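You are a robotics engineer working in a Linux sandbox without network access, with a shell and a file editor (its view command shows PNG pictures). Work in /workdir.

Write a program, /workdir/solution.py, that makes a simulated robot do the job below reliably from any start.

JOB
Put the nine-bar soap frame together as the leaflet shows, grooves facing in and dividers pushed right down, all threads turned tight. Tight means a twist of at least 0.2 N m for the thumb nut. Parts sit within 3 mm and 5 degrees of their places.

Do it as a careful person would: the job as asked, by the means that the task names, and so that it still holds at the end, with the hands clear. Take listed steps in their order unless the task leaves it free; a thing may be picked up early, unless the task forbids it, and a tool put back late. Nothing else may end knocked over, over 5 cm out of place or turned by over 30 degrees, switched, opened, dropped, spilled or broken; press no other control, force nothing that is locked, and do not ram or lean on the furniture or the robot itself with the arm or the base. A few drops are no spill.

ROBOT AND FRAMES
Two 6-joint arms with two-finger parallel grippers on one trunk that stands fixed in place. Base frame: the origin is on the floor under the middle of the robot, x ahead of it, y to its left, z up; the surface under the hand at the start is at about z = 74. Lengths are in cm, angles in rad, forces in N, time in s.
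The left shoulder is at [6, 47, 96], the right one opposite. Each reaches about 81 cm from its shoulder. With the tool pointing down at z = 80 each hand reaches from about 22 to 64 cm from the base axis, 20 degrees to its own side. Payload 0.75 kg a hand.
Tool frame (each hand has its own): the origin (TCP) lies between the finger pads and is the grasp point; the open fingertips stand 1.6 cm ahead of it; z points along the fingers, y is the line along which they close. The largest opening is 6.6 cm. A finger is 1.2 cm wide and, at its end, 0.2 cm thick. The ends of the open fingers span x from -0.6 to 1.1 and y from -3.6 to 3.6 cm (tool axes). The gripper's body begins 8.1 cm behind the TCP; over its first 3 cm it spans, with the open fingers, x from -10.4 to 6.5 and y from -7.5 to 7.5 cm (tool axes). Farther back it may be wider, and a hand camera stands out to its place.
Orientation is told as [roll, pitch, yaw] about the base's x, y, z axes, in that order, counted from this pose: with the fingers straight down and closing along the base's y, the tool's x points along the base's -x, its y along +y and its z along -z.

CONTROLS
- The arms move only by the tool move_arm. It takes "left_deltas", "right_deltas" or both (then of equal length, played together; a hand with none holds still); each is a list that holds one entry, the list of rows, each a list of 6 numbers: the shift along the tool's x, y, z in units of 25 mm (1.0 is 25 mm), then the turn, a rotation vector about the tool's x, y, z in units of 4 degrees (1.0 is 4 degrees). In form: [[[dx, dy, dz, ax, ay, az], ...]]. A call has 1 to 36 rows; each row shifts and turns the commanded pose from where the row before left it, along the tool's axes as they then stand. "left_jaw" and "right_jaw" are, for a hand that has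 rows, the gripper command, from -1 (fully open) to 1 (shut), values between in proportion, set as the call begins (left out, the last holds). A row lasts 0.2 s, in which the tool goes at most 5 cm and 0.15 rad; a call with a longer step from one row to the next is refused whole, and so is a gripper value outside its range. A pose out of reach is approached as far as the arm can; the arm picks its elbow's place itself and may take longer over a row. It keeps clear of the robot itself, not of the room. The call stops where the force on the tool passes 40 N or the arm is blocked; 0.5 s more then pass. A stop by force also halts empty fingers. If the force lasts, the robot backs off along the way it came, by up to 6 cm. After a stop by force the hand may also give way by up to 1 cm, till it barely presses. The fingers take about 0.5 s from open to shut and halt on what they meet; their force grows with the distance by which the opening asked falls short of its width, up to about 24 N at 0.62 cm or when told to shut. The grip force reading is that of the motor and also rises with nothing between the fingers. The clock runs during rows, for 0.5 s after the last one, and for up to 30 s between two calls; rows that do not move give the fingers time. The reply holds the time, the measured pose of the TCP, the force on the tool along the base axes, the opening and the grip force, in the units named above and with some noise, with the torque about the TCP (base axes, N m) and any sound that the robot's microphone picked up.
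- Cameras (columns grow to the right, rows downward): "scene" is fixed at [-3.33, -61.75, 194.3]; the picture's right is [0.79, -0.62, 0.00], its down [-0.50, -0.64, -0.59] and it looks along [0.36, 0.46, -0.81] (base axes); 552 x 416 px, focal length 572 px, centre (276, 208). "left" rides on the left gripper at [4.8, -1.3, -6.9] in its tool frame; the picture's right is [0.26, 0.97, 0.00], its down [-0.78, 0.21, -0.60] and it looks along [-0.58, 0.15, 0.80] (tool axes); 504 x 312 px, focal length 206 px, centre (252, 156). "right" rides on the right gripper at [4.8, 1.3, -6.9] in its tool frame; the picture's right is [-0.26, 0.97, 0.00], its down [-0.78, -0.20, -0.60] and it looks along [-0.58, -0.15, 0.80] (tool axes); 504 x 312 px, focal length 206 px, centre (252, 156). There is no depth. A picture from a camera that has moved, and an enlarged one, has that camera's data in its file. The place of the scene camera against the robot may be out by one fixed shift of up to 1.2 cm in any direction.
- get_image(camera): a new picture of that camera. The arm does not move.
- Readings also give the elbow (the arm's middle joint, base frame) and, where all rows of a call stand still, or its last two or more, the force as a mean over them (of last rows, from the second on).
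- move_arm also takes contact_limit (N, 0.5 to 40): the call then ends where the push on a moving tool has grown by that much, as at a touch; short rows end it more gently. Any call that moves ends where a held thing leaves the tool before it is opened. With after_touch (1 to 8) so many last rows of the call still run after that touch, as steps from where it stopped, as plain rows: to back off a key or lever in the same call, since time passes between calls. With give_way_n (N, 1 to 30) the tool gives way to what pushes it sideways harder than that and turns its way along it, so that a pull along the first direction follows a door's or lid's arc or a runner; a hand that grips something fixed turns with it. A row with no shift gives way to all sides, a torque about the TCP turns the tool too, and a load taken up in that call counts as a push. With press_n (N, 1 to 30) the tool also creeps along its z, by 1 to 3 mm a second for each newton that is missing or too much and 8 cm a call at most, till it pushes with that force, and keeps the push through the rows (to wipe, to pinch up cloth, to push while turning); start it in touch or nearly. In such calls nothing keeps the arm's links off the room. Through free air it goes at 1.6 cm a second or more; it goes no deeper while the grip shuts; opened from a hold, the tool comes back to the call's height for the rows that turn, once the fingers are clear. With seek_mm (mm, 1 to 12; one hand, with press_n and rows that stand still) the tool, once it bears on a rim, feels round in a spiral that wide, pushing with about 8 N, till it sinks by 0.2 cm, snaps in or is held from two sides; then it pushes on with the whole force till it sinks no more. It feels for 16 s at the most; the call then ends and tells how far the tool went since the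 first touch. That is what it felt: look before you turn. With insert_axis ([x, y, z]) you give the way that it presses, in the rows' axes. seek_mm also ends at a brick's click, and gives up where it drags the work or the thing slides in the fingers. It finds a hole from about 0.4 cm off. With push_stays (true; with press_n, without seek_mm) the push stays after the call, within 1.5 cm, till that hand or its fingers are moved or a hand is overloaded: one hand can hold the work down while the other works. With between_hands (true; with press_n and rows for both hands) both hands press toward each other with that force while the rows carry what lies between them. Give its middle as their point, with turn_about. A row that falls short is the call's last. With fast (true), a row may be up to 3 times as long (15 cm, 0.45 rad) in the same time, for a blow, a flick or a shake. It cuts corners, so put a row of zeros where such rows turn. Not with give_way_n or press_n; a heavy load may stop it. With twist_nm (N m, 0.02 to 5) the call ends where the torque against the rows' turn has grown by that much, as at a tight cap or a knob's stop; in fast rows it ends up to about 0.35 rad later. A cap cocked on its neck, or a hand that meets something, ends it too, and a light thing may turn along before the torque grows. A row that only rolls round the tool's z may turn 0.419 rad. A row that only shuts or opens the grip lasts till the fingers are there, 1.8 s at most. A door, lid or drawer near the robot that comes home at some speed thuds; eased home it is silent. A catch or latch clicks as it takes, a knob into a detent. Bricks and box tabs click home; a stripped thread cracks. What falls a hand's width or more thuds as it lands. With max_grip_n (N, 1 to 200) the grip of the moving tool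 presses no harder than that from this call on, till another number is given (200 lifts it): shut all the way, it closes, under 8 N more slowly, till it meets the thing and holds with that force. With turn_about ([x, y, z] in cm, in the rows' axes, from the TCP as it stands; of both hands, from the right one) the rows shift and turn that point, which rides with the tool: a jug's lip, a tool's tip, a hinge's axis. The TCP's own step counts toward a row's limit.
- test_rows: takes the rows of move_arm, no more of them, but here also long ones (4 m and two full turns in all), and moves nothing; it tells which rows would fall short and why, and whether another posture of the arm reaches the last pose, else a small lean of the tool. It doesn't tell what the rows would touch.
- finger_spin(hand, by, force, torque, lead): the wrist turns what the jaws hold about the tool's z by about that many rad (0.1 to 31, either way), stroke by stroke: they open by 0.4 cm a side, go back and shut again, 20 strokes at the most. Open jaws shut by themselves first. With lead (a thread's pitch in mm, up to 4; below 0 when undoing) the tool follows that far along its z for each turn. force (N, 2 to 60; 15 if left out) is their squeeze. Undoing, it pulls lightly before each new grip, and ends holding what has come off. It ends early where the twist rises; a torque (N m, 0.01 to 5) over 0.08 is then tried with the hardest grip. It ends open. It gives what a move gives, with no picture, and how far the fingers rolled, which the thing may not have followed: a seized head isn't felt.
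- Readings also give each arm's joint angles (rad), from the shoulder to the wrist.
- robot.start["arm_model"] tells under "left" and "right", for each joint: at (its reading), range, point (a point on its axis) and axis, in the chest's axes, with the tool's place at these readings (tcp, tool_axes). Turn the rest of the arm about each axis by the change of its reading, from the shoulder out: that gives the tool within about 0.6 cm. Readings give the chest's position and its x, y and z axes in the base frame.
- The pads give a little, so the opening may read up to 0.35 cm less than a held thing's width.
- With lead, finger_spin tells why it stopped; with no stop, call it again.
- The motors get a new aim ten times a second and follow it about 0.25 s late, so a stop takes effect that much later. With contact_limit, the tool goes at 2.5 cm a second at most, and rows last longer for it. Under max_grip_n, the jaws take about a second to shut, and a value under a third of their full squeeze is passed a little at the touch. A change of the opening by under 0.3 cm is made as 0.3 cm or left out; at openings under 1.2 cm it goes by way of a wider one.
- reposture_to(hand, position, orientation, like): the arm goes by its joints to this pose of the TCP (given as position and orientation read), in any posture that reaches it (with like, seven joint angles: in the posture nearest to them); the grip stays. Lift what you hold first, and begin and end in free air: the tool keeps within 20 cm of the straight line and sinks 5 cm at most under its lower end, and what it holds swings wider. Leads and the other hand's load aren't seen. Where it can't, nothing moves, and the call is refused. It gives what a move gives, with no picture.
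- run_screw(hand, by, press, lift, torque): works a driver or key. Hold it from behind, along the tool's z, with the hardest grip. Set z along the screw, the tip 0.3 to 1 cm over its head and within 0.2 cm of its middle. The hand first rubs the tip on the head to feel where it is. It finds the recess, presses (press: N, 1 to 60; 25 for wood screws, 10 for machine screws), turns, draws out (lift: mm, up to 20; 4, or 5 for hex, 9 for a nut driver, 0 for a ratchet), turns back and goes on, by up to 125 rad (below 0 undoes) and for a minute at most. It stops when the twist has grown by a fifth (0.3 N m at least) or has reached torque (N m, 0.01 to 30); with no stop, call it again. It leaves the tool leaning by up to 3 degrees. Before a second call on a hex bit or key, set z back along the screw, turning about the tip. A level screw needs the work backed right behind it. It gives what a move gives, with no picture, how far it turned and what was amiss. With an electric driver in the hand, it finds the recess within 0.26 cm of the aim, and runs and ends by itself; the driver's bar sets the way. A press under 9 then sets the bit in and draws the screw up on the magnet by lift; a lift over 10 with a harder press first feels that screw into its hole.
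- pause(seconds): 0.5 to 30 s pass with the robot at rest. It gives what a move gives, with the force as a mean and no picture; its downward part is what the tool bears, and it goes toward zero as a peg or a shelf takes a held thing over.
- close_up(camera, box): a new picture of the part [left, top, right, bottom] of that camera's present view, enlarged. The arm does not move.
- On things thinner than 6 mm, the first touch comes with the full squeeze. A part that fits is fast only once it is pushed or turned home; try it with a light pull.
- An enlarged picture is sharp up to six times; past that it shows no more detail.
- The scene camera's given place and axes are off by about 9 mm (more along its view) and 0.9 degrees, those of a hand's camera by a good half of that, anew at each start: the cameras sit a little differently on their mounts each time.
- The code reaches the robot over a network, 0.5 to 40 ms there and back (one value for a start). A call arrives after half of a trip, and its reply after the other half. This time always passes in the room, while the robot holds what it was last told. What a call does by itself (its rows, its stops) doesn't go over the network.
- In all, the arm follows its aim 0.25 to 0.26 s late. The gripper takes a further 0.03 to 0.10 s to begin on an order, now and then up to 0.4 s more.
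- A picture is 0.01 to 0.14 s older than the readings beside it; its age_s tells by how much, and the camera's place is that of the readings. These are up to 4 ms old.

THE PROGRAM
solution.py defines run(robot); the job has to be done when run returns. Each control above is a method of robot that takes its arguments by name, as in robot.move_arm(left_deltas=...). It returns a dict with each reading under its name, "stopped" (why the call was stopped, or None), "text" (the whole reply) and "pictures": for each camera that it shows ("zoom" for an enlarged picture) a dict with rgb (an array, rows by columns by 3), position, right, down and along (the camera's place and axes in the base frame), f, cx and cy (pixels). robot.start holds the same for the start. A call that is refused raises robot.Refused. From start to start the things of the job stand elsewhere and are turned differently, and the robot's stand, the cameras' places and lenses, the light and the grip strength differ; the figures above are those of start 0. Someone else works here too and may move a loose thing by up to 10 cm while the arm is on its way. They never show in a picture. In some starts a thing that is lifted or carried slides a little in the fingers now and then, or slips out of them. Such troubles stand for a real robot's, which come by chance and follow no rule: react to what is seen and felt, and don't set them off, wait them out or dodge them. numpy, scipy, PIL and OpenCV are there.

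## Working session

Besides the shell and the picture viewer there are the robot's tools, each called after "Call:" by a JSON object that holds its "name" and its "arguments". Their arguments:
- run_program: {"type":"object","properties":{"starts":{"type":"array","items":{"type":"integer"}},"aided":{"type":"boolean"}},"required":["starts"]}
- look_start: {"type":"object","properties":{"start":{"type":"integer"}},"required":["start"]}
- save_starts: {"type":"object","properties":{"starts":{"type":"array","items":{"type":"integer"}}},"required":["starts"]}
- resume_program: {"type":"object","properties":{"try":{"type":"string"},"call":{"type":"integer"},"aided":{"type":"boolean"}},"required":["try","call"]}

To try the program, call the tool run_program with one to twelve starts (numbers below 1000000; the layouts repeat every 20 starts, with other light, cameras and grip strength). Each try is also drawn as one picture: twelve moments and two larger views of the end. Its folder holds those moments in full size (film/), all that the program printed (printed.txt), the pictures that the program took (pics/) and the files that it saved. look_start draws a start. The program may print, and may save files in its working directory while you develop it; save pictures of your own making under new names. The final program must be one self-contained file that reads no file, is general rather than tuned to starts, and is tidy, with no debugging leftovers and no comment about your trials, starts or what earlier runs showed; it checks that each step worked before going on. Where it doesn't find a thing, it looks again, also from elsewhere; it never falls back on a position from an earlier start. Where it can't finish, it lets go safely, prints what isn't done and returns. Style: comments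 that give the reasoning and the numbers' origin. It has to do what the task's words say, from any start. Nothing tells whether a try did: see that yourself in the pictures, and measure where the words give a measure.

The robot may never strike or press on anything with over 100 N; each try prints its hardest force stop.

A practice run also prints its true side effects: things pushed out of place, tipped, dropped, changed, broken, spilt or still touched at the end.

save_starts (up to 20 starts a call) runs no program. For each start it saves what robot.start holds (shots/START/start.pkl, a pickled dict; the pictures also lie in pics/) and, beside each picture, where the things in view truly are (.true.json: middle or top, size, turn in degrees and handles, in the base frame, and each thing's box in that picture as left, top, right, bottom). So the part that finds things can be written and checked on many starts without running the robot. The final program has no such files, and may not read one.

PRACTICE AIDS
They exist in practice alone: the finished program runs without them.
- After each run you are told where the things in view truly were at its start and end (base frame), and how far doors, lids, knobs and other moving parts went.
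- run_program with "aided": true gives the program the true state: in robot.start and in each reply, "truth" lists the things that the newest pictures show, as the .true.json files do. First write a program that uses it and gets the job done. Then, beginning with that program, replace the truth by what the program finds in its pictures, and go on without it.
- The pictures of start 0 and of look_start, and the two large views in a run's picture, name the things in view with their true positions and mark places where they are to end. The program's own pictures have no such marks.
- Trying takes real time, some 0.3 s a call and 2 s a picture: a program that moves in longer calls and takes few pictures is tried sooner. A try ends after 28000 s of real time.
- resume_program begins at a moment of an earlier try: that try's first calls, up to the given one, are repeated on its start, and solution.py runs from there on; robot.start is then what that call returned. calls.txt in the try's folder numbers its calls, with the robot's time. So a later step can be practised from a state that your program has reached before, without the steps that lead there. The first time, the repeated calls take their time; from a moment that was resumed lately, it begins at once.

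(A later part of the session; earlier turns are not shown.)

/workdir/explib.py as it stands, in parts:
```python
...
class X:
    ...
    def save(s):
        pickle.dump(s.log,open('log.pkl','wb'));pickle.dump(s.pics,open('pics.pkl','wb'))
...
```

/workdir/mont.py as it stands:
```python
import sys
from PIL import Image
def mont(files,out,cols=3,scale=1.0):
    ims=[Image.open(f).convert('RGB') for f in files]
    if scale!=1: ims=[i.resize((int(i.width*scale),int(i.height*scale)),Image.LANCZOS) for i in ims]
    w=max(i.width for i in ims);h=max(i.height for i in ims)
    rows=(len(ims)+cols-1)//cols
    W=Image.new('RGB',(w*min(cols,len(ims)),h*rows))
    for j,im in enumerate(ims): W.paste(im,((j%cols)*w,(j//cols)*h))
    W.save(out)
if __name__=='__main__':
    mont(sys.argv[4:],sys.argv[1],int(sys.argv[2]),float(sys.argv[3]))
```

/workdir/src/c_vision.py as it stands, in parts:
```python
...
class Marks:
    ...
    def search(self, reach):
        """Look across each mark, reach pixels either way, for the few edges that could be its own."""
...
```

```bash
cd /workdir && grep -n "def \|^class " solution.py | sed -n 1,260p | cut -c1-140 | tail -110; sed -n 1,60p solution.py
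```

```text
1294:    def add(self, body, doubts, frame=None):
1298:    def drop(self, body):
1307:    def chart(self, view):
1320:    def colour_of(self, view, kind):
1331:    def near_kit(self, points):
1336:    def spots(self, view, kind, height, level=None):
1351:    def guesses(self, view, spots, members, period):
1378:    def marks_of(self, views, bodies):
1389:    def tally(self, views, bodies):
1393:    def merits(self, views, bodies, mover, steps, blur):
1403:    def fit_all(self, views, subjects=()):
1407:    def take_in(self, views, bodies, least=0.6, fewest=50):
1426:    def try_out(self, views, group, doubts, frame=None):
1448:    def adopt(self, group, state):
1453:    def find_fixture(self, views, kind):
1474:    def refind(self, views, fixture):
1489:    def best_views(self, views, body, first=None):
1496:    def how_it_lies(self, views, kind, middle):
1513:    def polish(self, views, body, carrier):
1525:    def find_parts(self, views, kind):
1563:    def grooves_seen(self, views, wall):
1584:    def orient(self, views, wall, trust=0.1):
1604:    def hull(self, views, kind, low):
1623:    def poses_in_hull(self, views, kind):
1629:        def fill(middles, axes):
1651:    def find_fallen(self, views, kind):
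1677:    def find_front(self, views):
1693:    def missing(self, *kinds):
1696:    def take_stock(self, views):
1709:def tally_of(marked):
1713:def distinct(guesses, least, length):
1747:def alike(kind, T):
1753:class Grip:
1756:    def __init__(self, tip, toward, closing, lean, width, cost):
1763:    def as_measured(self, T):
1768:    def bodies(self, by, width):
1773:    def backed(self, by):
1778:def make_grips(kind):
1839:def fingertips(arm):
1843:def level_frame(body):
1847:def strain(arm, T):
1856:class Hands(Finder):
1857:    def holder(self, part):
1860:    def slack_of(self, body):
1866:    def judge(self, views, body, first=1.0):
1873:        def attempt(slacks):
1879:        def worth(seen):
1893:    def shown(self, camera, points):
1901:    def pictures_of(self, body):
1912:    def measure(self, body, first=1.0):
1915:    def find_in_hand(self, arm):
1936:    def measure_held(self, arm, first=1.0):
1953:    def room(self, arm, part, T, grip):
1959:    def grips_at(self, arm, part, T):
1971:    def cheapest(self, starts, goals, arms):
1981:        def room(plan, T):
1993:    def lifts(self, arm, part):
2003:    def meeting(self, part, goals):
2035:    def reach_for(self, arm, part, grip):
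2056:    def shut_on(self, arm, part, grip):
2061:    def take_hold(self, arm, part, grip):
2068:    def pick(self, plan):
2078:    def has_slipped(self, arm):
2082:    def check_hold(self, arm):
2086:    def back_off(self, arm, opening, way=Z):
2092:    def let_go(self, arm, parent):
2097:    def hand_over(self, plan, goals):
2119:    def stand_by(self, arm, points, working):
2128:        def worth(T):
2150:    def carried_to(self, arm, T):
2157:    def put_down(self, arm, T, parent):
2193:class Job(Hands):
2194:    def __init__(self, robot):
2200:    def loose(self, *kinds):
2203:    def view_from(self, arm, target, azimuth, dip, distance):
2210:    def survey(self):
2233:    def review(self, views, near):
2235:        def misfits(bodies, least):
2248:    def relocate(self, lost):
2267:    def way_of_base(self, T):
2274:    def remoteness(self, T):
2292:    def place_for_base(self):
2312:    def free_spots(self, part, keep_clear):
2328:    def stow(self, part, keep_clear):
2340:    def lay_down(self, arm):
2355:    def turn_upright(self, parts, goals):
2370:    def grips_to_pull(self, goal):
2384:    def pull_base(self, last_goal):
2436:    def off_seat(self, part, seat):
2441:    def over(self, arm, seat, height):
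2445:    def line_up(self, arm, seat):
2460:    def enter(self, arm, seat):
2479:    def push_home(self, arm, seat):
2507:    def insert(self, arm, seat):
2523:    def book(self, part):
2539:    def check_seat(self, arm, part, seat):
2557:    def fit_next(self, kind):
2584:    def strokes_for(self, arm, nut):
2602:    def is_tight(self, nut):
2610:    def tighten(self, nut, seat):
2621:        def at(angle, lift=0.0):
2625:        def arc(start, end, pace, lift=0.0):
2667:    def next_step(self):
2699:    def draw_clear(self):
2719:    def recover(self, trouble):
2734:    def progress(self):
2737:    def work(self):
2752:    def withdraw(self):
2766:    def undone(self):
2771:def run(robot):
"""Puts the nine-bar soap frame together: sides, ends, long and cross dividers, clamp bars, thumb nuts.

The fits have less than a millimetre of play, while the arms' readings are off by degrees. So the program keeps
a model of every part, arm and camera, and fits the models' edges to each picture with one Kalman filter.
That finds the parts and calibrates the arms at the same time; while one hand works, the other one watches.
The base is first slid to the front of the table, where the hands can point straight down at its seats.
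"""
import collections
import contextlib
import copy
import itertools

import cv2
import numpy as np
from scipy.ndimage import map_coordinates
from scipy.spatial.transform import Rotation

# ---------------------------------------------------------------------------------------------
# Poses: 4 x 4 matrices, lengths in cm, angles in rad
# ---------------------------------------------------------------------------------------------

DEG = np.pi / 180
X, Y, Z = np.eye(3)


def turn(vector):
    return cv2.Rodrigues(np.array(vector, float))[0]


def turn_of(matrix):
    return Rotation.from_matrix(matrix).as_rotvec()


def pose(position=(0, 0, 0), rotation=np.eye(3)):
    T = np.eye(4)
    T[:3, :3], T[:3, 3] = rotation, position
    return T


def flat(x, y, z, yaw=0.0):
    return pose((x, y, z), turn(Z * yaw))


def inverse(T):
    return pose(-T[:3, :3].T @ T[:3, 3], T[:3, :3].T)


def apply(T, points):
    return np.asarray(points, float) @ T[:3, :3].T + T[:3, 3]


def step_pose(step):
    return pose(step[:3], turn(step[3:]))


def step_between(A, B):
    """Shift and turn that lead from pose A to pose B, in A's axes."""
    T = inverse(A) @ B
    return np.r_[T[:3, 3], turn_of(T[:3, :3])]
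```

```bash
cd /workdir && for s in 260 262 269; do f=$(ls runs/039_start$s/pics/*.png | sort -V | tail -3); echo $f; done; python3 - <<'E'
import glob,re
from mont import mont
fs=[]
for s in (260,262,269):
    f=sorted(glob.glob(f'runs/039_start{s}/pics/*.png'),key=lambda p:int(re.search(r'/(\d+)_',p[p.rfind('/'):]).group(1)))
    fs+=f[-3:]
print(fs)
mont(fs,'/tmp/last3.png',3,0.7)
E
```

```text
runs/039_start260/pics/1096_zoom.png runs/039_start260/pics/1097_zoom.png runs/039_start260/pics/1098_zoom.png
runs/039_start262/pics/884_zoom.png runs/039_start262/pics/885_zoom.png runs/039_start262/pics/886_zoom.png
runs/039_start269/pics/1121_zoom.png runs/039_start269/pics/1122_zoom.png runs/039_start269/pics/1123_zoom.png
['runs/039_start260/pics/1096_zoom.png', 'runs/039_start260/pics/1097_zoom.png', 'runs/039_start260/pics/1098_zoom.png', 'runs/039_start262/pics/884_zoom.png', 'runs/039_start262/pics/885_zoom.png', 'runs/039_start262/pics/886_zoom.png', 'runs/039_start269/pics/1121_zoom.png', 'runs/039_start269/pics/1122_zoom.png', 'runs/039_start269/pics/1123_zoom.png']
```

```bash
cd /workdir && sed -n 2430,2781p solution.py
```

```text
        self.follow({arm: arm.path_to(shifted(arm.hand.T, 6.0 * Z), 1.0) for arm in self.arms})
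        self.play({arm: [] for arm in self.arms}, {arm: WIDEST for arm in self.arms}, rest=2)
        self.belief.reset(base, doubt((0.5, 0.5, 0.01), (0.02, 0.02, 2.0)))
        if not self.measure(base):
            raise Lost(base)

    def off_seat(self, part, seat):
        """How far each end of a part's foot is from its place, in the seat's axes."""
        ends = np.array([X, -X]) * (part.shape.size[0] / 2 if part.kind != 'nut' else 0)
        return apply(inverse(self.base.T @ seat) @ part.T, ends) - ends

    def over(self, arm, seat, height):
        """The hand's pose at which the held part hangs so high over a seat."""
        return self.carried_to(arm, self.base.T @ pose(height * Z) @ seat)

    def line_up(self, arm, seat):
        """Looks and corrects till the held part hangs level, 7 mm over its guides, and a new look changes nothing."""
        part, height = arm.held, ENTRY[arm.held.kind] + 0.7
        self.belief.loosen(self.base, NUDGED * (1, 1, 0, 0, 0, 0.5))
        for _ in range(4):
            before = self.off_seat(part, seat)
            self.measure_held(arm)
            miss = self.off_seat(part, seat)
            cramped = self.room(arm, part, self.base.T @ seat, arm.grip) < -0.2
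            if cramped or arm.margin(arm.joints_for(self.over(arm, seat, 0))) < 0:
                raise Trouble(f'the {part.kind} has turned in the fingers so that it cannot be put in')
            if np.abs(miss - before)[:, :2].max() < 0.15 and np.abs(miss - height * Z).max() < 0.5:
                break
            self.line(arm, self.over(arm, seat, height), 1.0)

    def enter(self, arm, seat):
        """Lowers the held part past the chamfers of its guides. Gives whether both its ends are seen to be in."""
        part, entry = arm.held, ENTRY[arm.held.kind]
        inside = entry - (0.45 if part.kind == 'nut' else 0.9)
        # The joints stick and slip by a millimetre, so the part only starts down while the readings have it in line.
        heights = [np.inf] * 3
        for _ in range(16):
            miss = self.off_seat(part, seat)
            height, in_line = miss[:, 2].min(), np.abs(miss[:, :2]).max() < 0.09
            sinking = in_line or height < entry + 0.15
            heights = heights + [height] if sinking else [np.inf] * 3
            # Each step that is blocked adds to the push, so three of them are enough.
            if miss[:, 2].max() < inside or sinking and height > heights[-4] - 0.08:
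                break
            self.follow({arm: [arm.joints_for(self.over(arm, seat, height - 0.5 if sinking else entry + 0.4))]})
        self.measure_held(arm, 2.5)
        miss = self.off_seat(part, seat)
        return miss[:, 2].max() < inside + 0.2 and np.ptp(miss[:, 2]) < 0.35 and np.abs(miss[:, :2]).max() < 0.3

    def push_home(self, arm, seat):
        """Lowers the held part along its guides and pushes it down. Gives whether it got there.

        If one end catches, the part turns between the fingertips and wedges, some 2 cm short and 0.5 cm to one side.
        """
        part = arm.held
        if part.kind == 'nut':
            self.line(arm, self.over(arm, seat, 0.5), 0.5)
            return True
        # A wall is kept against its guides, since its foot clears the edge of the raised floor by only 0.5 mm.
        # If it comes to stand on that edge, 4 mm high, it is lifted and pressed against them harder.
        for outward in (0.06, 0.3) if part.kind in WALLS else (0.0,):
            aim = seat @ pose(-outward * Y)
            if outward > 0.1:
                self.line(arm, self.over(arm, aim, 0.9), 0.5)
            self.line(arm, self.over(arm, aim, -0.4), 0.7)
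            if self.off_seat(part, seat)[:, 2].min() < 1.0:
                # The arm is a spring of 3 to 20 N per cm, by its posture: aiming 1.3 cm deeper is a firm, safe push.
                # It ends slack, or a finger would spring against the part as it opens, and drag it up.
                push = [self.over(arm, aim, -depth) for depth in (0.8, 1.3, 1.3, 1.3)]
                self.play({arm: [arm.joints_for(T) for T in push + [self.over(arm, seat, -0.6), self.over(arm, seat, 0)]]})
            if np.abs(self.off_seat(part, seat)).max() > 0.3:
                self.measure(part, 2.5)
            heights = self.off_seat(part, seat)[:, 2]
            if heights.min() < 0.3 or heights.max() > 0.7:
                break
        return np.abs(heights).max() < 0.35

    def insert(self, arm, seat):
        """Brings the held part into its seat. Where it catches, it is drawn out and lined up anew."""
        part, entry = arm.held, ENTRY[arm.held.kind]
        # A wall has guides on its outer side only, and its foot can catch on them; so it enters a little farther in.
        way_in = seat @ pose(0.12 * Y * (part.kind in WALLS))
        arm.goal = self.over(arm, seat, 0)
        self.travel(arm, arm.within_reach(self.over(arm, seat, entry + 3.0)))
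        guides = apply(self.base.T @ pose(entry * Z) @ seat, part.shape.corners)
        self.stand_by(self.other(arm), guides, [self.over(arm, seat, height) for height in (entry + 0.7, entry + 3.0, 0)])
        for _ in range(4):
            self.line_up(arm, way_in)
            if self.enter(arm, way_in) and self.push_home(arm, seat):
                return
            self.line(arm, shifted(arm.hand.T, (entry + 1.5 - self.off_seat(part, seat)[:, 2].min()) * Z), 1.0)
        raise Trouble(f'the {part.kind} does not go down between its guides')

    def book(self, part):
        """Notes a part as fitted if it sits in a free seat. A nut stands 0.6 cm high till it is turned down."""
        for k, seat in enumerate(SEATS[part.kind]):
            own = min((seat, seat @ HALF_TURN), key=lambda T: np.abs(self.off_seat(part, T)).max())
            miss = self.off_seat(part, own)
            if (self.seated[part.kind][k] is None and part.T[2, 2] > 0.98 and np.abs(miss[:, :2]).max() < 0.3
                    and np.abs(miss[:, 2]).max() < (1.0 if part.kind == 'nut' else 0.3)):
                self.seated[part.kind][k] = part
                part.hand_to(self.base)
                if part.kind != 'nut':
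                    # Its guides hold it to within a millimetre, which makes it a landmark for the next parts.
                    part.local = seat
                    self.belief.reset(part, doubt((0.06, 0.04, 0.02), (0.7, 0.1, 0.2)))
                return True
        return False

    def check_seat(self, arm, part, seat):
        """Sees whether a part that was let go sits in its seat.

        From straight above, its height may seem 4 mm off. So if it looks wrong, a look from the side has the last word.
        """
        for from_side in (False, True):
            if from_side:
                across = part.T[:3, 1] * np.sign(part.T[:3, 1] @ (part.at - arm.mount.at))
                azimuth = np.arctan2(across[1], across[0])
                self.view_from(arm, part.middle, azimuth, 50, 24) or self.view_from(arm, part.middle, azimuth + np.pi, 60, 24)
                self.distrust(0.04)
            part.local = seat @ pose(0.6 * Z * (part.kind == 'nut'))
            self.belief.reset(part, doubt((0.1, 0.1, 0.25), (1.5, 1.0, 0.4)))
            seen = self.measure(part, 0.0)
            if seen and self.book(part):
                return
        raise Trouble(f'the {part.kind} does not sit in its place') if seen else Lost(part)

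    def fit_next(self, kind):
        """Brings one more part of a kind to a free seat, or at least a step nearer to it."""
        base = self.base
        # A part that lies in or on the frame would be in the way of the others, so it comes first.
        parts = self.loose(kind)
        parts = list(filter(self.holder, parts)) or [part for part in parts if self.over_base(part.middle)] or parts
        starts = [(part, part.T) for part in parts]
        free = [k for k, part in enumerate(self.seated[kind]) if part is None]
        goals, relays = [base.T @ SEATS[kind][k] for k in free], [base.T @ T for T in RELAYS.get(kind, ())]
        relays = [T for T in relays if gap([Body(kind, shifted(T, 0.3 * Z))], self.loose(kind)) > 0.5]
        plan = direct = self.cheapest(starts, goals, self.arms)
        for arm, T in itertools.product(self.arms, relays):
            first = self.cheapest(starts, [T], [arm]) if plan.cost > RELAY_COST + 1.0 else NO_PLAN
            if first.cost + RELAY_COST < plan.cost:
                onward = min((self.cheapest([(Body(kind), first.goal)], goals, [own]) for own in self.arms), key=cost_of)
                plan = min(plan, first._replace(cost=first.cost + RELAY_COST + onward.cost), key=cost_of)
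        if plan.cost == np.inf:
            held_upright = self.holder(parts[0]) and self.holder(parts[0]).grip.toward[2] < -0.5
            return self.stow(parts[0], []) if held_upright else self.turn_upright(parts, goals + relays)
        arm, part, seat = plan.arm, plan.part, inverse(base.T) @ plan.goal
        self.pick(plan)
        if plan is not direct:
            return self.put_down(arm, base.T @ seat, base)
        self.insert(arm, seat)
        self.let_go(arm, base)
        self.check_seat(arm, part, seat)

    def strokes_for(self, arm, nut):
        """For each lean of the hand, the longest clockwise stroke with a nut on its stud: (cost, arm, grip, angles).

        Upright, the wrist gives nearly a full turn. At a far stud the hand has to lean, which leaves a part of one.
        """
        strokes = []
        for lean in np.outer((0, 8, 16, 23, 30, 36, 42), (DEG, -DEG)).ravel()[1:]:
            grip, runs, last = Grip(0.65 * Z, -Z, Y, lean, 2.6, 0), [[]], np.zeros(6)
            for angle in -np.arange(72) * 10 * DEG:
                U = flat(*nut.at, angle) @ grip.T
                q, fits = arm.joints_for(U), strain(arm, U) < 1.5
                runs += [[]] * bool(not fits or np.abs(q - last).max() > 0.6)
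                runs[-1], last = runs[-1] + [angle] * bool(fits), q
            angles = max(runs, key=len)
            if len(angles) > 3:
                strokes.append((-(len(angles) - 1) * (1 - 1.3 * lean ** 2), arm, grip, angles))
        return strokes

    def is_tight(self, nut):
        """Whether the wrist has felt a nut tight: once by a wide margin, or three times by a smaller one.

        A reading is good to about 0.03 N m. Between 0.25 and 0.6 N m, by the nut's angle, the fingers slip round it.
        """
        twists = np.sort(self.twists.get(nut, []) + [0.0] * 3)
        return twists[-1] > TIGHT + 0.15 or twists[-3] > TIGHT + 0.05

    def tighten(self, nut, seat):
        """Runs a nut down its stud, stroke by stroke, till the wrist feels it tight."""
        base = self.base
        for _, arm, grip, angles in sorted((own for arm in self.arms for own in self.strokes_for(arm, nut)), key=cost_of):
            if all(self.room(arm, nut, flat(*nut.at, angle), grip) > 0.1 for angle in angles[::3]):
                break
        else:
            raise Trouble('no hand can turn the nut on this stud')
        first, last, upright = angles[0], angles[-1], -grip.T[2, 2]
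        height, turned, angle = np.clip(self.off_seat(nut, seat)[0, 2], 0, 0.65), 0.0, first

        def at(angle, lift=0.0):
            sunk = min(turned * PITCH / (2 * np.pi), height)
            return flat(*apply(base.T, seat[:3, 3] + (height - sunk + lift) * Z), angle) @ grip.T

        def arc(start, end, pace, lift=0.0):
            return [arm.joints_for(at(angle, lift)) for angle in np.linspace(start, end, int(abs(end - start) / pace) + 2)[1:]]

        arm.goal = at(first)
        self.travel(arm, arm.within_reach(at(first, 4.0)), {arm: WIDEST})
        self.stand_by(self.other(arm), nut.corners, [at(angle) for angle in np.linspace(first, last, 9)])
        if not self.measure(nut) and nut not in self.twists:
            raise Lost(nut)
        self.line(arm, at(first), 1.0, {arm: grip.opening})
        while not self.is_tight(nut) and turned < MOST_TURNING:
            self.settle(arm, at(angle))
            self.shut_on(arm, nut, grip)
            twists, walked = self.twists.setdefault(nut, []), 0.0
            # Fingers that slip round a snug nut walk off it sideways, and have to take hold anew in time.
            while not self.is_tight(nut) and angle > last + 0.05 and walked < 0.35:
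                # Once the nut bears, the twist grows by up to 0.5 N m per rad; so it is read after every short piece.
                bears = max(twists[-6:], default=0.0) > 0.1
                piece = min(0.2 if bears else max((height - 0.18) * 2 * np.pi / PITCH - turned, 0.7), angle - last)
                aims = arm.aims_along(arc(angle, angle - piece, 0.3 if first - last > 5.0 else 0.15, -0.1))[:-1]
                if self.play({arm: aims}, rest=0, fast=True) or arm.width < 2.0:
                    raise Trouble('the fingers came off the nut')
                angle, turned = angle - piece, turned + piece
                twists.append((-arm.torque @ arm.hand.T[:3, 2] - WRIST_FRICTION * (upright > 0.98)) / upright)
                walked = abs(step_between(at(angle), arm.hand.T)[0]) * (bears or twists[-1] > 0.1)
            self.play({arm: [arm.q]}, {arm: grip.opening}, rest=2)
            if not self.is_tight(nut):
                if angle < last + 0.6:
                    self.follow({arm: arc(angle, first, 0.3)}, fast=True)
                    angle = first
                self.belief.loosen(base, NUDGED * (0.5, 0.5, 0, 0, 0, 0.5) * (3 if walked else 1))
                self.belief.loosen(nut, doubt((0.01, 0.01, 0.1), (0.1, 0.1, 15.0)))
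                self.fit(list(filter(None, [self.picture(self.other(arm).camera, base.corners)])))
        self.back_off(arm, grip.opening)
        nut.local = seat @ pose(max(height - turned * PITCH / (2 * np.pi), 0) * Z)
        self.belief.reset(nut, doubt((0.03, 0.03, 0.25), (0.5, 0.5, 15.0)))
        self.belief.loosen(base, NUDGED * (2, 2, 0, 0, 0, 2))
        self.measure(nut, 0.0)
        if not self.is_tight(nut) or self.off_seat(nut, seat)[0, 2] > 0.3:
            del self.twists[nut][:]
            raise Trouble(f'after {turned:.0f} rad the nut is not tight on its bar')
        self.tight.append(nut)

    def next_step(self):
        """Does the first thing that is still to be done; False when nothing is."""
        for arm in self.arms:
            arm.goal = None
        if self.front is None or self.surveys < 2 and self.missing() and not any(self.seated['side']):
            self.survey()
            return True
        begun = any(self.seated['side']) or any(part.parent is self.base or self.holder(part) for part in self.all_of('side'))
        if not begun:
            goal, in_way = self.place_for_base()
            in_way = [arm.held for arm in self.arms if arm.held] or in_way
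            if in_way:
                self.stow(in_way[0], self.way_of_base(self.base.T if goal is None else goal))
                return True
            if goal is not None:
                self.pull_base(goal)
                return True
        for kind in ORDER:
            if None in self.seated[kind]:
                if self.loose(kind):
                    self.fit_next(kind)
                else:
                    self.survey()
                    if not self.loose(kind):
                        raise Trouble(f'a {kind} is nowhere to be seen')
                return True
        for nut, seat in zip(self.seated['nut'], SEATS['nut']):
            if nut not in self.tight:
                self.tighten(nut, seat)
                return True
        return False

    def draw_clear(self):
        """Lifts the hands out of whatever they were at. Gives the parts that have slipped out of them."""
        self.call('pause', seconds=1.0)
        slipped = []
        for arm in self.arms:
            if self.has_slipped(arm):
                arm.held.hand_to(None)
                slipped, arm.held = slipped + [arm.held], None
        low = [arm for arm in self.arms if arm.hand.at[2] < TABLE_Z + 13]
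        for arm in low:
            arm.aim = arm.q
            if not arm.held:
                self.jaws(arm, min(arm.width + 1.2, WIDEST))
        for arm in low:
            if arm.held:
                self.line(arm, arm.within_reach(shifted(arm.hand.T, 6.0 * Z)), 1.0)
            else:
                self.back_off(arm, arm.width)
        return slipped

    def recover(self, trouble):
        """After a step went wrong: draws the hands clear and looks for whatever went missing."""
        for arm in self.arms:
            arm.failures += [] if arm.goal is None else [arm.goal]
            arm.goal = None
        lost = self.draw_clear() + trouble.parts
        # The fault may also lie in what has been learnt about the arms and the cameras.
        self.distrust(0.3 if any(part.kind == 'base' for part in lost) else 0.08)
        for part in dict.fromkeys(lost):
            if not self.holder(part) and part in self.things:
                self.relocate(part)
        for part in self.loose(*ORDER):
            if not self.holder(part):
                self.book(part)

    def progress(self):
        return len(self.tight) + sum(part is not None for parts in self.seated.values() for part in parts)

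    def work(self):
        """Works through the steps. Gives the last trouble if MOST_TRIES steps in a row have added nothing to the frame."""
        pending, last, tries, reached = None, None, 0, 0
        while tries < MOST_TRIES:
            try:
                if pending:
                    handled, pending = pending, None
                    self.recover(handled)
                if not self.next_step():
                    return None
            except Trouble as trouble:
                pending, last, tries = trouble, trouble, tries + 1
            tries, reached = (tries + 1 if self.progress() <= reached else 0), max(reached, self.progress())
        return last or Trouble('the parts could not be brought nearer to their places')

    def withdraw(self):
        """Puts down whatever is still in a hand, and draws both arms back."""
        for attempt in range(4):
            with contextlib.suppress(Trouble):
                self.draw_clear()
                for arm in self.arms:
                    if arm.held and attempt == 0:
                        self.stow(arm.held, [])
                    if arm.held:
                        self.lay_down(arm)
                for arm in self.arms:
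                    self.park(arm)
                return

    def undone(self):
        return [f'{parts.count(None)} {kind}(s) not in place' for kind, parts in self.seated.items() if None in parts] + [
            f'{STOCK["nut"] - len(self.tight)} nut(s) not tight'] * (len(self.tight) < STOCK['nut'])


def run(robot):
    job = Job(robot)
    try:
        trouble = job.work()
    except Exception as error:      # whatever went wrong, the hands still have to let go and draw back
        trouble = error
    job.withdraw()
    if trouble:
        print(f'Not done: {", ".join(job.undone())}. Last trouble: {trouble}.')
    else:
        print('The frame is together and all nuts are tight.')
```

View /tmp/last3.png

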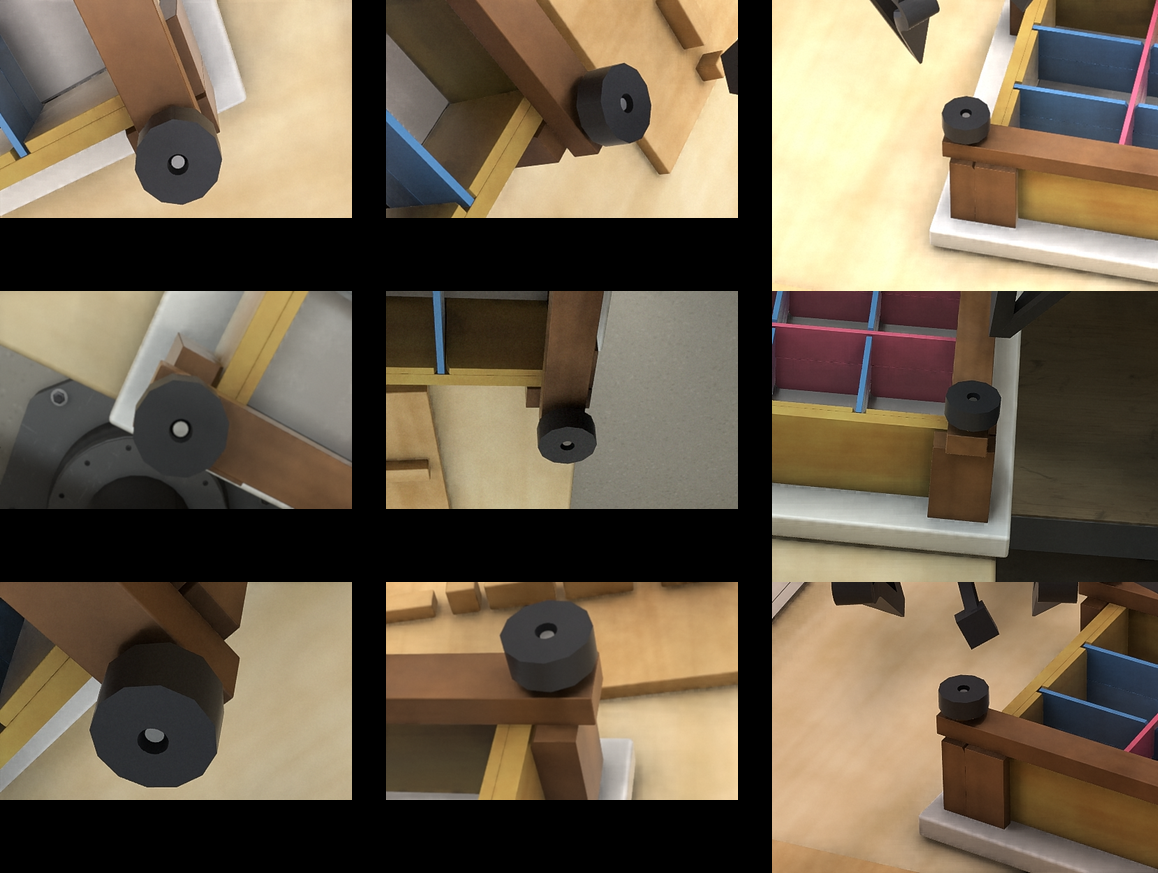

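```bash
cd /workdir && grep -n "'pause'" solution.py; for d in runs/039_*; do echo "$d: $(grep pause $d/calls.txt | awk '{printf "%s@%ss ",$1,$2}')"; done; ls runs/039_start260/pics | head -8; cat runs/039_start260/pics/1098_zoom.json
```

```text
2701:        self.call('pause', seconds=1.0)
runs/039_start260: 413@703.0s 1039@1812.1s 
runs/039_start261: 537@885.8s 848@1528.7s 
runs/039_start262: 833@1490.7s 
runs/039_start263: 924@1545.3s 
runs/039_start265: 885@1528.6s 
runs/039_start267: 849@1485.6s 
runs/039_start269: 1063@1809.2s 
runs/039_start270: 446@705.3s 860@1468.5s 
runs/039_start272: 106@216.2s 859@1532.7s 
runs/039_start273: 867@1452.8s 
runs/039_start277: 860@1520.7s 
runs/039_start279: 855@1495.9s 
000_left.json
000_left.png
000_right.json
000_right.png
000_scene.json
000_scene.png
001_left.json
001_left.png
{"position": [23.19, 98.57, 176.15], "right": [-0.9682, -0.25, 0.0], "down": [-0.1759, 0.6814, -0.7105], "along": [0.1776, -0.6879, -0.7037], "f": 3428.9, "cx": 385.8, "cy": 123.7, "age_s": 0.075}
```

```bash
cd /workdir && cat > around.py <<'E'
import glob,re,sys,os
from PIL import Image, ImageDraw
def pics(run):
    f=sorted(glob.glob(f'{run}/pics/*.png'),key=lambda p:(int(os.path.basename(p).split('_')[0])))
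    f=[p for p in f if not os.path.basename(p).startswith('000_')]
    calls=[l.split() for l in open(f'{run}/calls.txt')]
    shots=[(int(c[0]),float(c[1])) for c in calls if c[3] in('get_image','close_up')]
    return f,shots
def sheet(items,out,cols=4,w=400,h=300):
    rows=(len(items)+cols-1)//cols
    W=Image.new('RGB',(w*cols,h*rows))
    for j,(p,lab) in enumerate(items):
        im=Image.open(p).convert('RGB'); im.thumbnail((w,h))
        ImageDraw.Draw(im).text((3,3),lab,fill=(255,255,0))
        W.paste(im,((j%cols)*w,(j//cols)*h))
    W.save(out)
if __name__=='__main__':
    run,call,nb,na,out=sys.argv[1],int(sys.argv[2]),int(sys.argv[3]),int(sys.argv[4]),sys.argv[5]
    f,shots=pics(run); print(len(f),len(shots))
    k=sum(c<call for c,t in shots)
    sheet([(f[i],f'call {shots[i][0]} t={shots[i][1]}') for i in range(k-nb,k+na)],out)
E
python3 around.py runs/039_start260 413 7 5 /tmp/a260.png; python3 around.py runs/039_start261 537 7 5 /tmp/a261.png; python3 around.py runs/039_start270 446 7 5 /tmp/a270.png; python3 around.py runs/039_start272 106 7 5 /tmp/a272.png; sed -n 400,425p runs/039_start260/calls.txt | tr '\n' ';'
```

```text
306 306
274 274
287 287
283 283
400 671.9 s get_image;401 673.6 s move_arm;402 675.3 s move_arm;403 676.7 s move_arm;404 678.2 s move_arm;405 680.1 s move_arm;406 687.9 s move_arm;407 689.3 s move_arm;408 694.9 s move_arm;409 700.4 s move_arm;410 700.4 s close_up;411 700.4 s close_up;412 700.5 s close_up;413 703.0 s pause;414 717.3 s move_arm;415 717.9 s close_up;416 717.9 s close_up;417 717.9 s close_up;418 720.9 s move_arm;419 722.4 s move_arm;420 723.9 s move_arm;421 725.9 s move_arm;422 727.7 s move_arm;423 727.7 s close_up;424 727.7 s close_up;425 727.8 s close_up;
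```

View /tmp/a260.png

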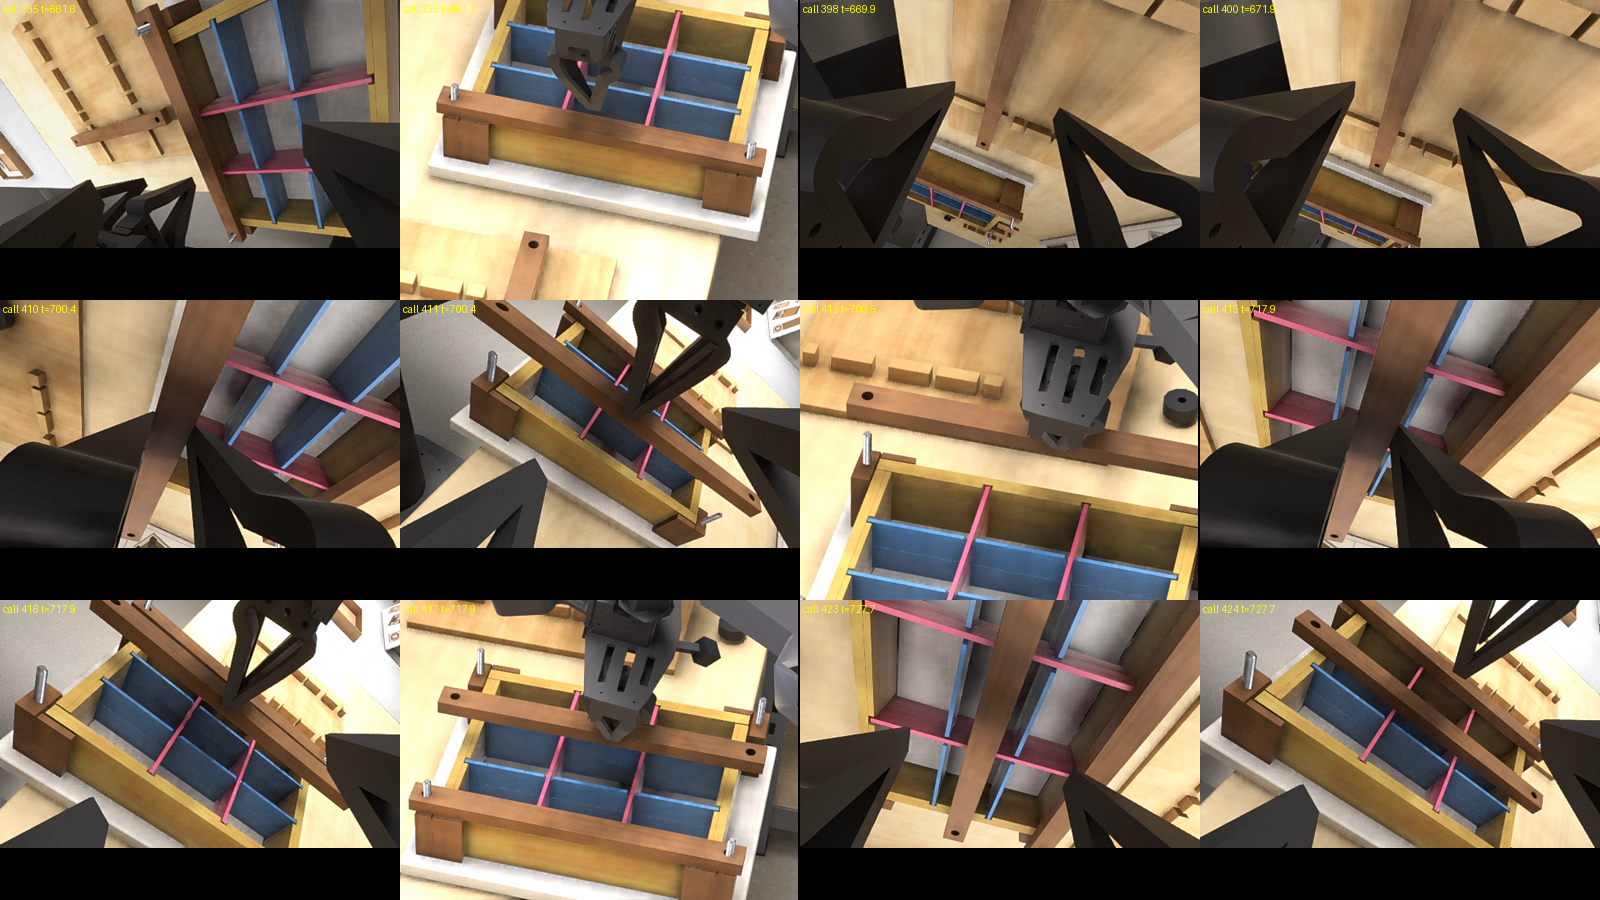

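View /tmp/a261.png

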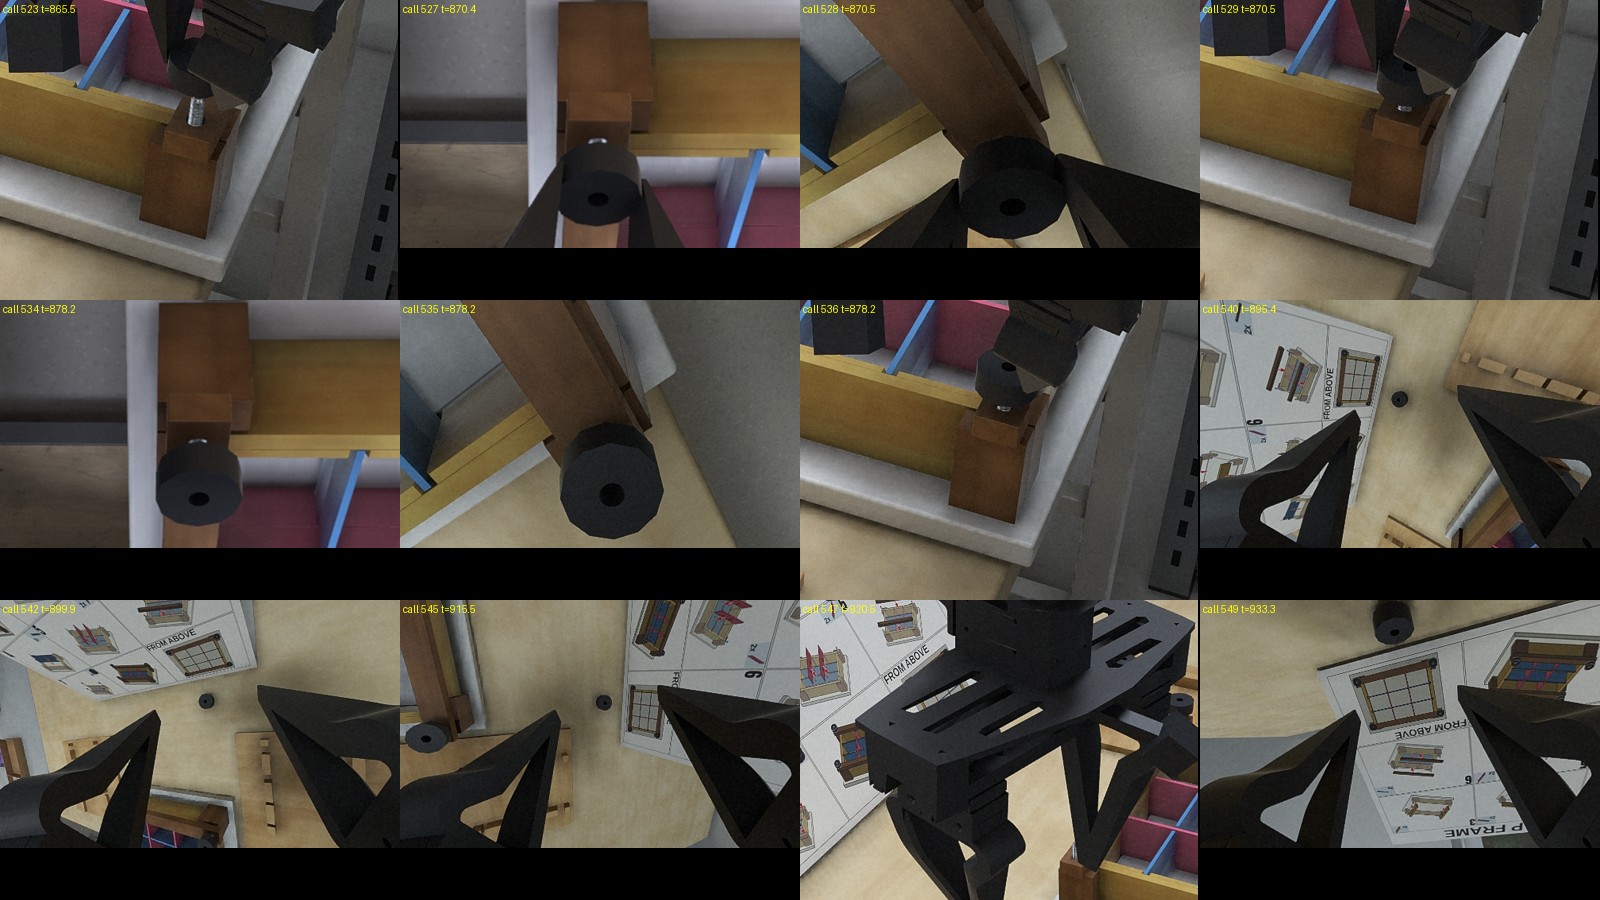

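View /tmp/a270.png

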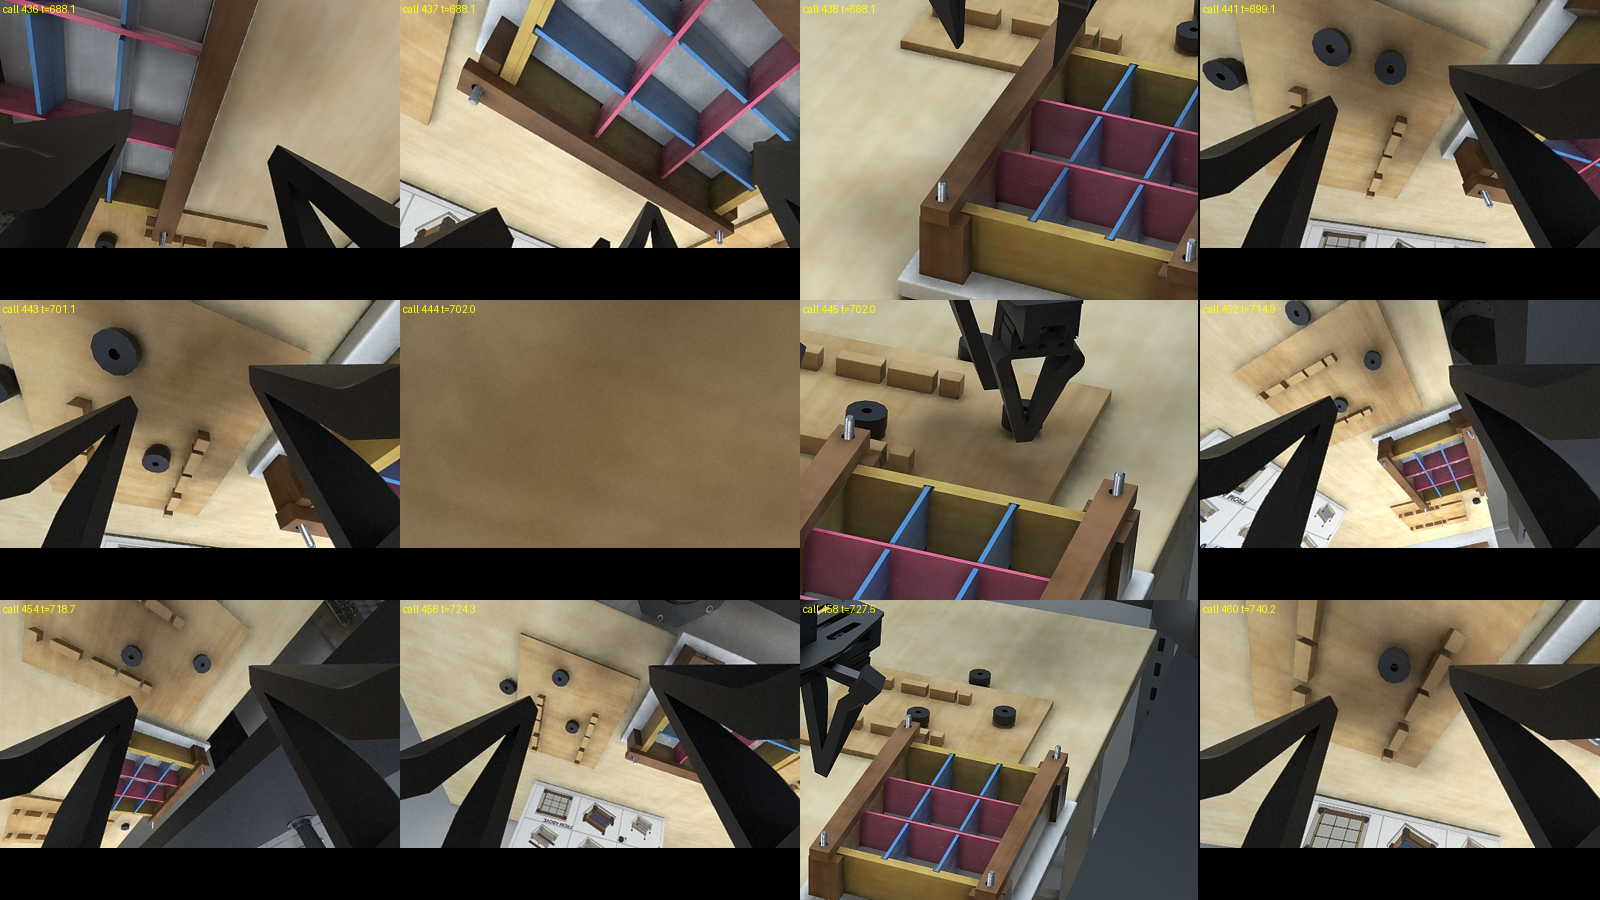

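View /tmp/a272.png

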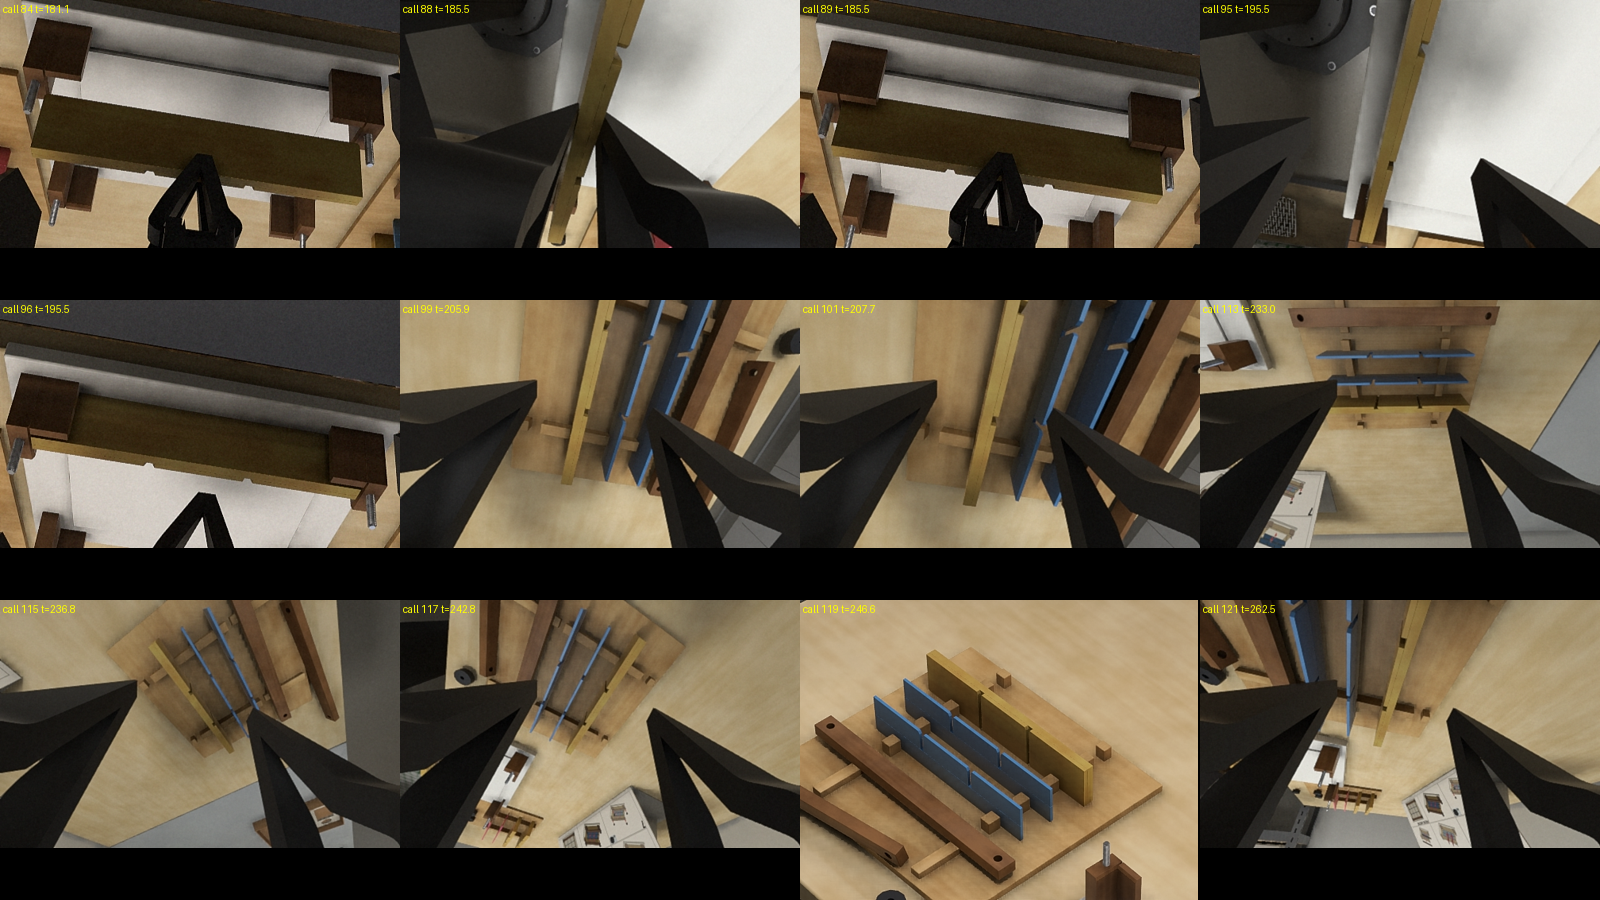

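```bash
cd /workdir && sed -n 97,114p runs/039_start272/calls.txt | tr '\n' ';'; echo; sed -n 2056,2086p solution.py; python3 - <<'E'
import json
from around import pics,sheet
items=[]
for s in (260,269):
    run=f'runs/039_start{s}'
    f,shots=pics(run)
    calls=[l.split() for l in open(f'{run}/calls.txt')]
    # groups of three close-ups at the end of each tightening: last picture before a long travel
    t=[x[1] for x in shots]
    idx=[i for i in range(2,len(t)) if t[i]-t[i-2]<0.4 and t[i]>t[-1]-900]
    print(s,[(shots[i][0],t[i]) for i in idx])
    for i in idx[-8:]:
        items.append((f[i],f'{s} call {shots[i][0]} t={t[i]}'))
sheet(items,'/tmp/nuts.png',4,360,260)
f,shots=pics('runs/039_start262')
sheet([(f[i],f'262 t={shots[i][1]}') for i in range(len(f)) if 150<shots[i][1]<320][-24::2],'/tmp/side.png',4,360,260)
E
```

```text
97 204.0 s move_arm;98 205.9 s move_arm;99 205.9 s get_image;100 207.7 s move_arm;101 207.7 s get_image;102 209.2 s move_arm;103 211.1 s move_arm;104 212.7 s move_arm;105 214.7 s move_arm;106 216.2 s pause;107 217.7 s move_arm;108 219.1 s move_arm;109 221.0 s move_arm;110 222.7 s move_arm;111 227.4 s move_arm;112 233.0 s move_arm;113 233.0 s get_image;114 236.8 s move_arm;
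    def shut_on(self, arm, part, grip):
        self.jaws(arm, 0.0)
        if not -0.35 < arm.width - grip.width < 0.3 or arm.width < 0.1:
            raise Trouble(f'the fingers shut to {arm.width:.1f} cm on the {part.kind}, which is {grip.width:.1f} cm thick')

    def take_hold(self, arm, part, grip):
        """From now on the part rides with the hand. The fingers have centred it and turned it square to them."""
        miss = step_between(part.T @ grip.T @ pose((TIP_X, 0, TIP)), fingertips(arm)) * (1, 0, 1, 0, 1, 0)
        part.parent, arm.held, arm.grip, arm.hold = arm.hand, part, grip, arm.width
        part.local = inverse(grip.T @ pose((TIP_X, 0, TIP)) @ step_pose(miss) @ pose((-TIP_X, 0, -TIP)))
        self.belief.reset(part, doubt((0.1, 0.04, 0.1), (2.0, 1.5, 1.0)), fingertips(arm))

    def pick(self, plan):
        arm, part = plan.arm, plan.part
        if arm.held is not part:
            self.reach_for(arm, part, plan.grip)
            self.shut_on(arm, part, plan.grip)
            height = 6.0 if self.over_base(part.middle) else 3.5
            self.take_hold(arm, part, plan.grip)
            self.line(arm, arm.within_reach(shifted(arm.hand.T, height * Z)), 1.0)
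        self.check_hold(arm)

    def has_slipped(self, arm):
        """Fingers that have lost their part shut further. A nut that turns from its corners to its flats takes 0.2 cm."""
        return arm.held and arm.width < max(arm.hold - 0.5, 0.08)

    def check_hold(self, arm):
        if self.has_slipped(arm):
            raise Lost(arm.held)

    def back_off(self, arm, opening, way=Z):
260 [(588, 1011.6), (592, 1014.0), (597, 1017.3), (604, 1024.6), (680, 1187.3), (738, 1300.5), (906, 1582.9), (1038, 1809.8)]
269 [(557, 964.4), (621, 1084.4), (627, 1099.2), (690, 1217.2), (822, 1463.4), (1062, 1806.9)]
```

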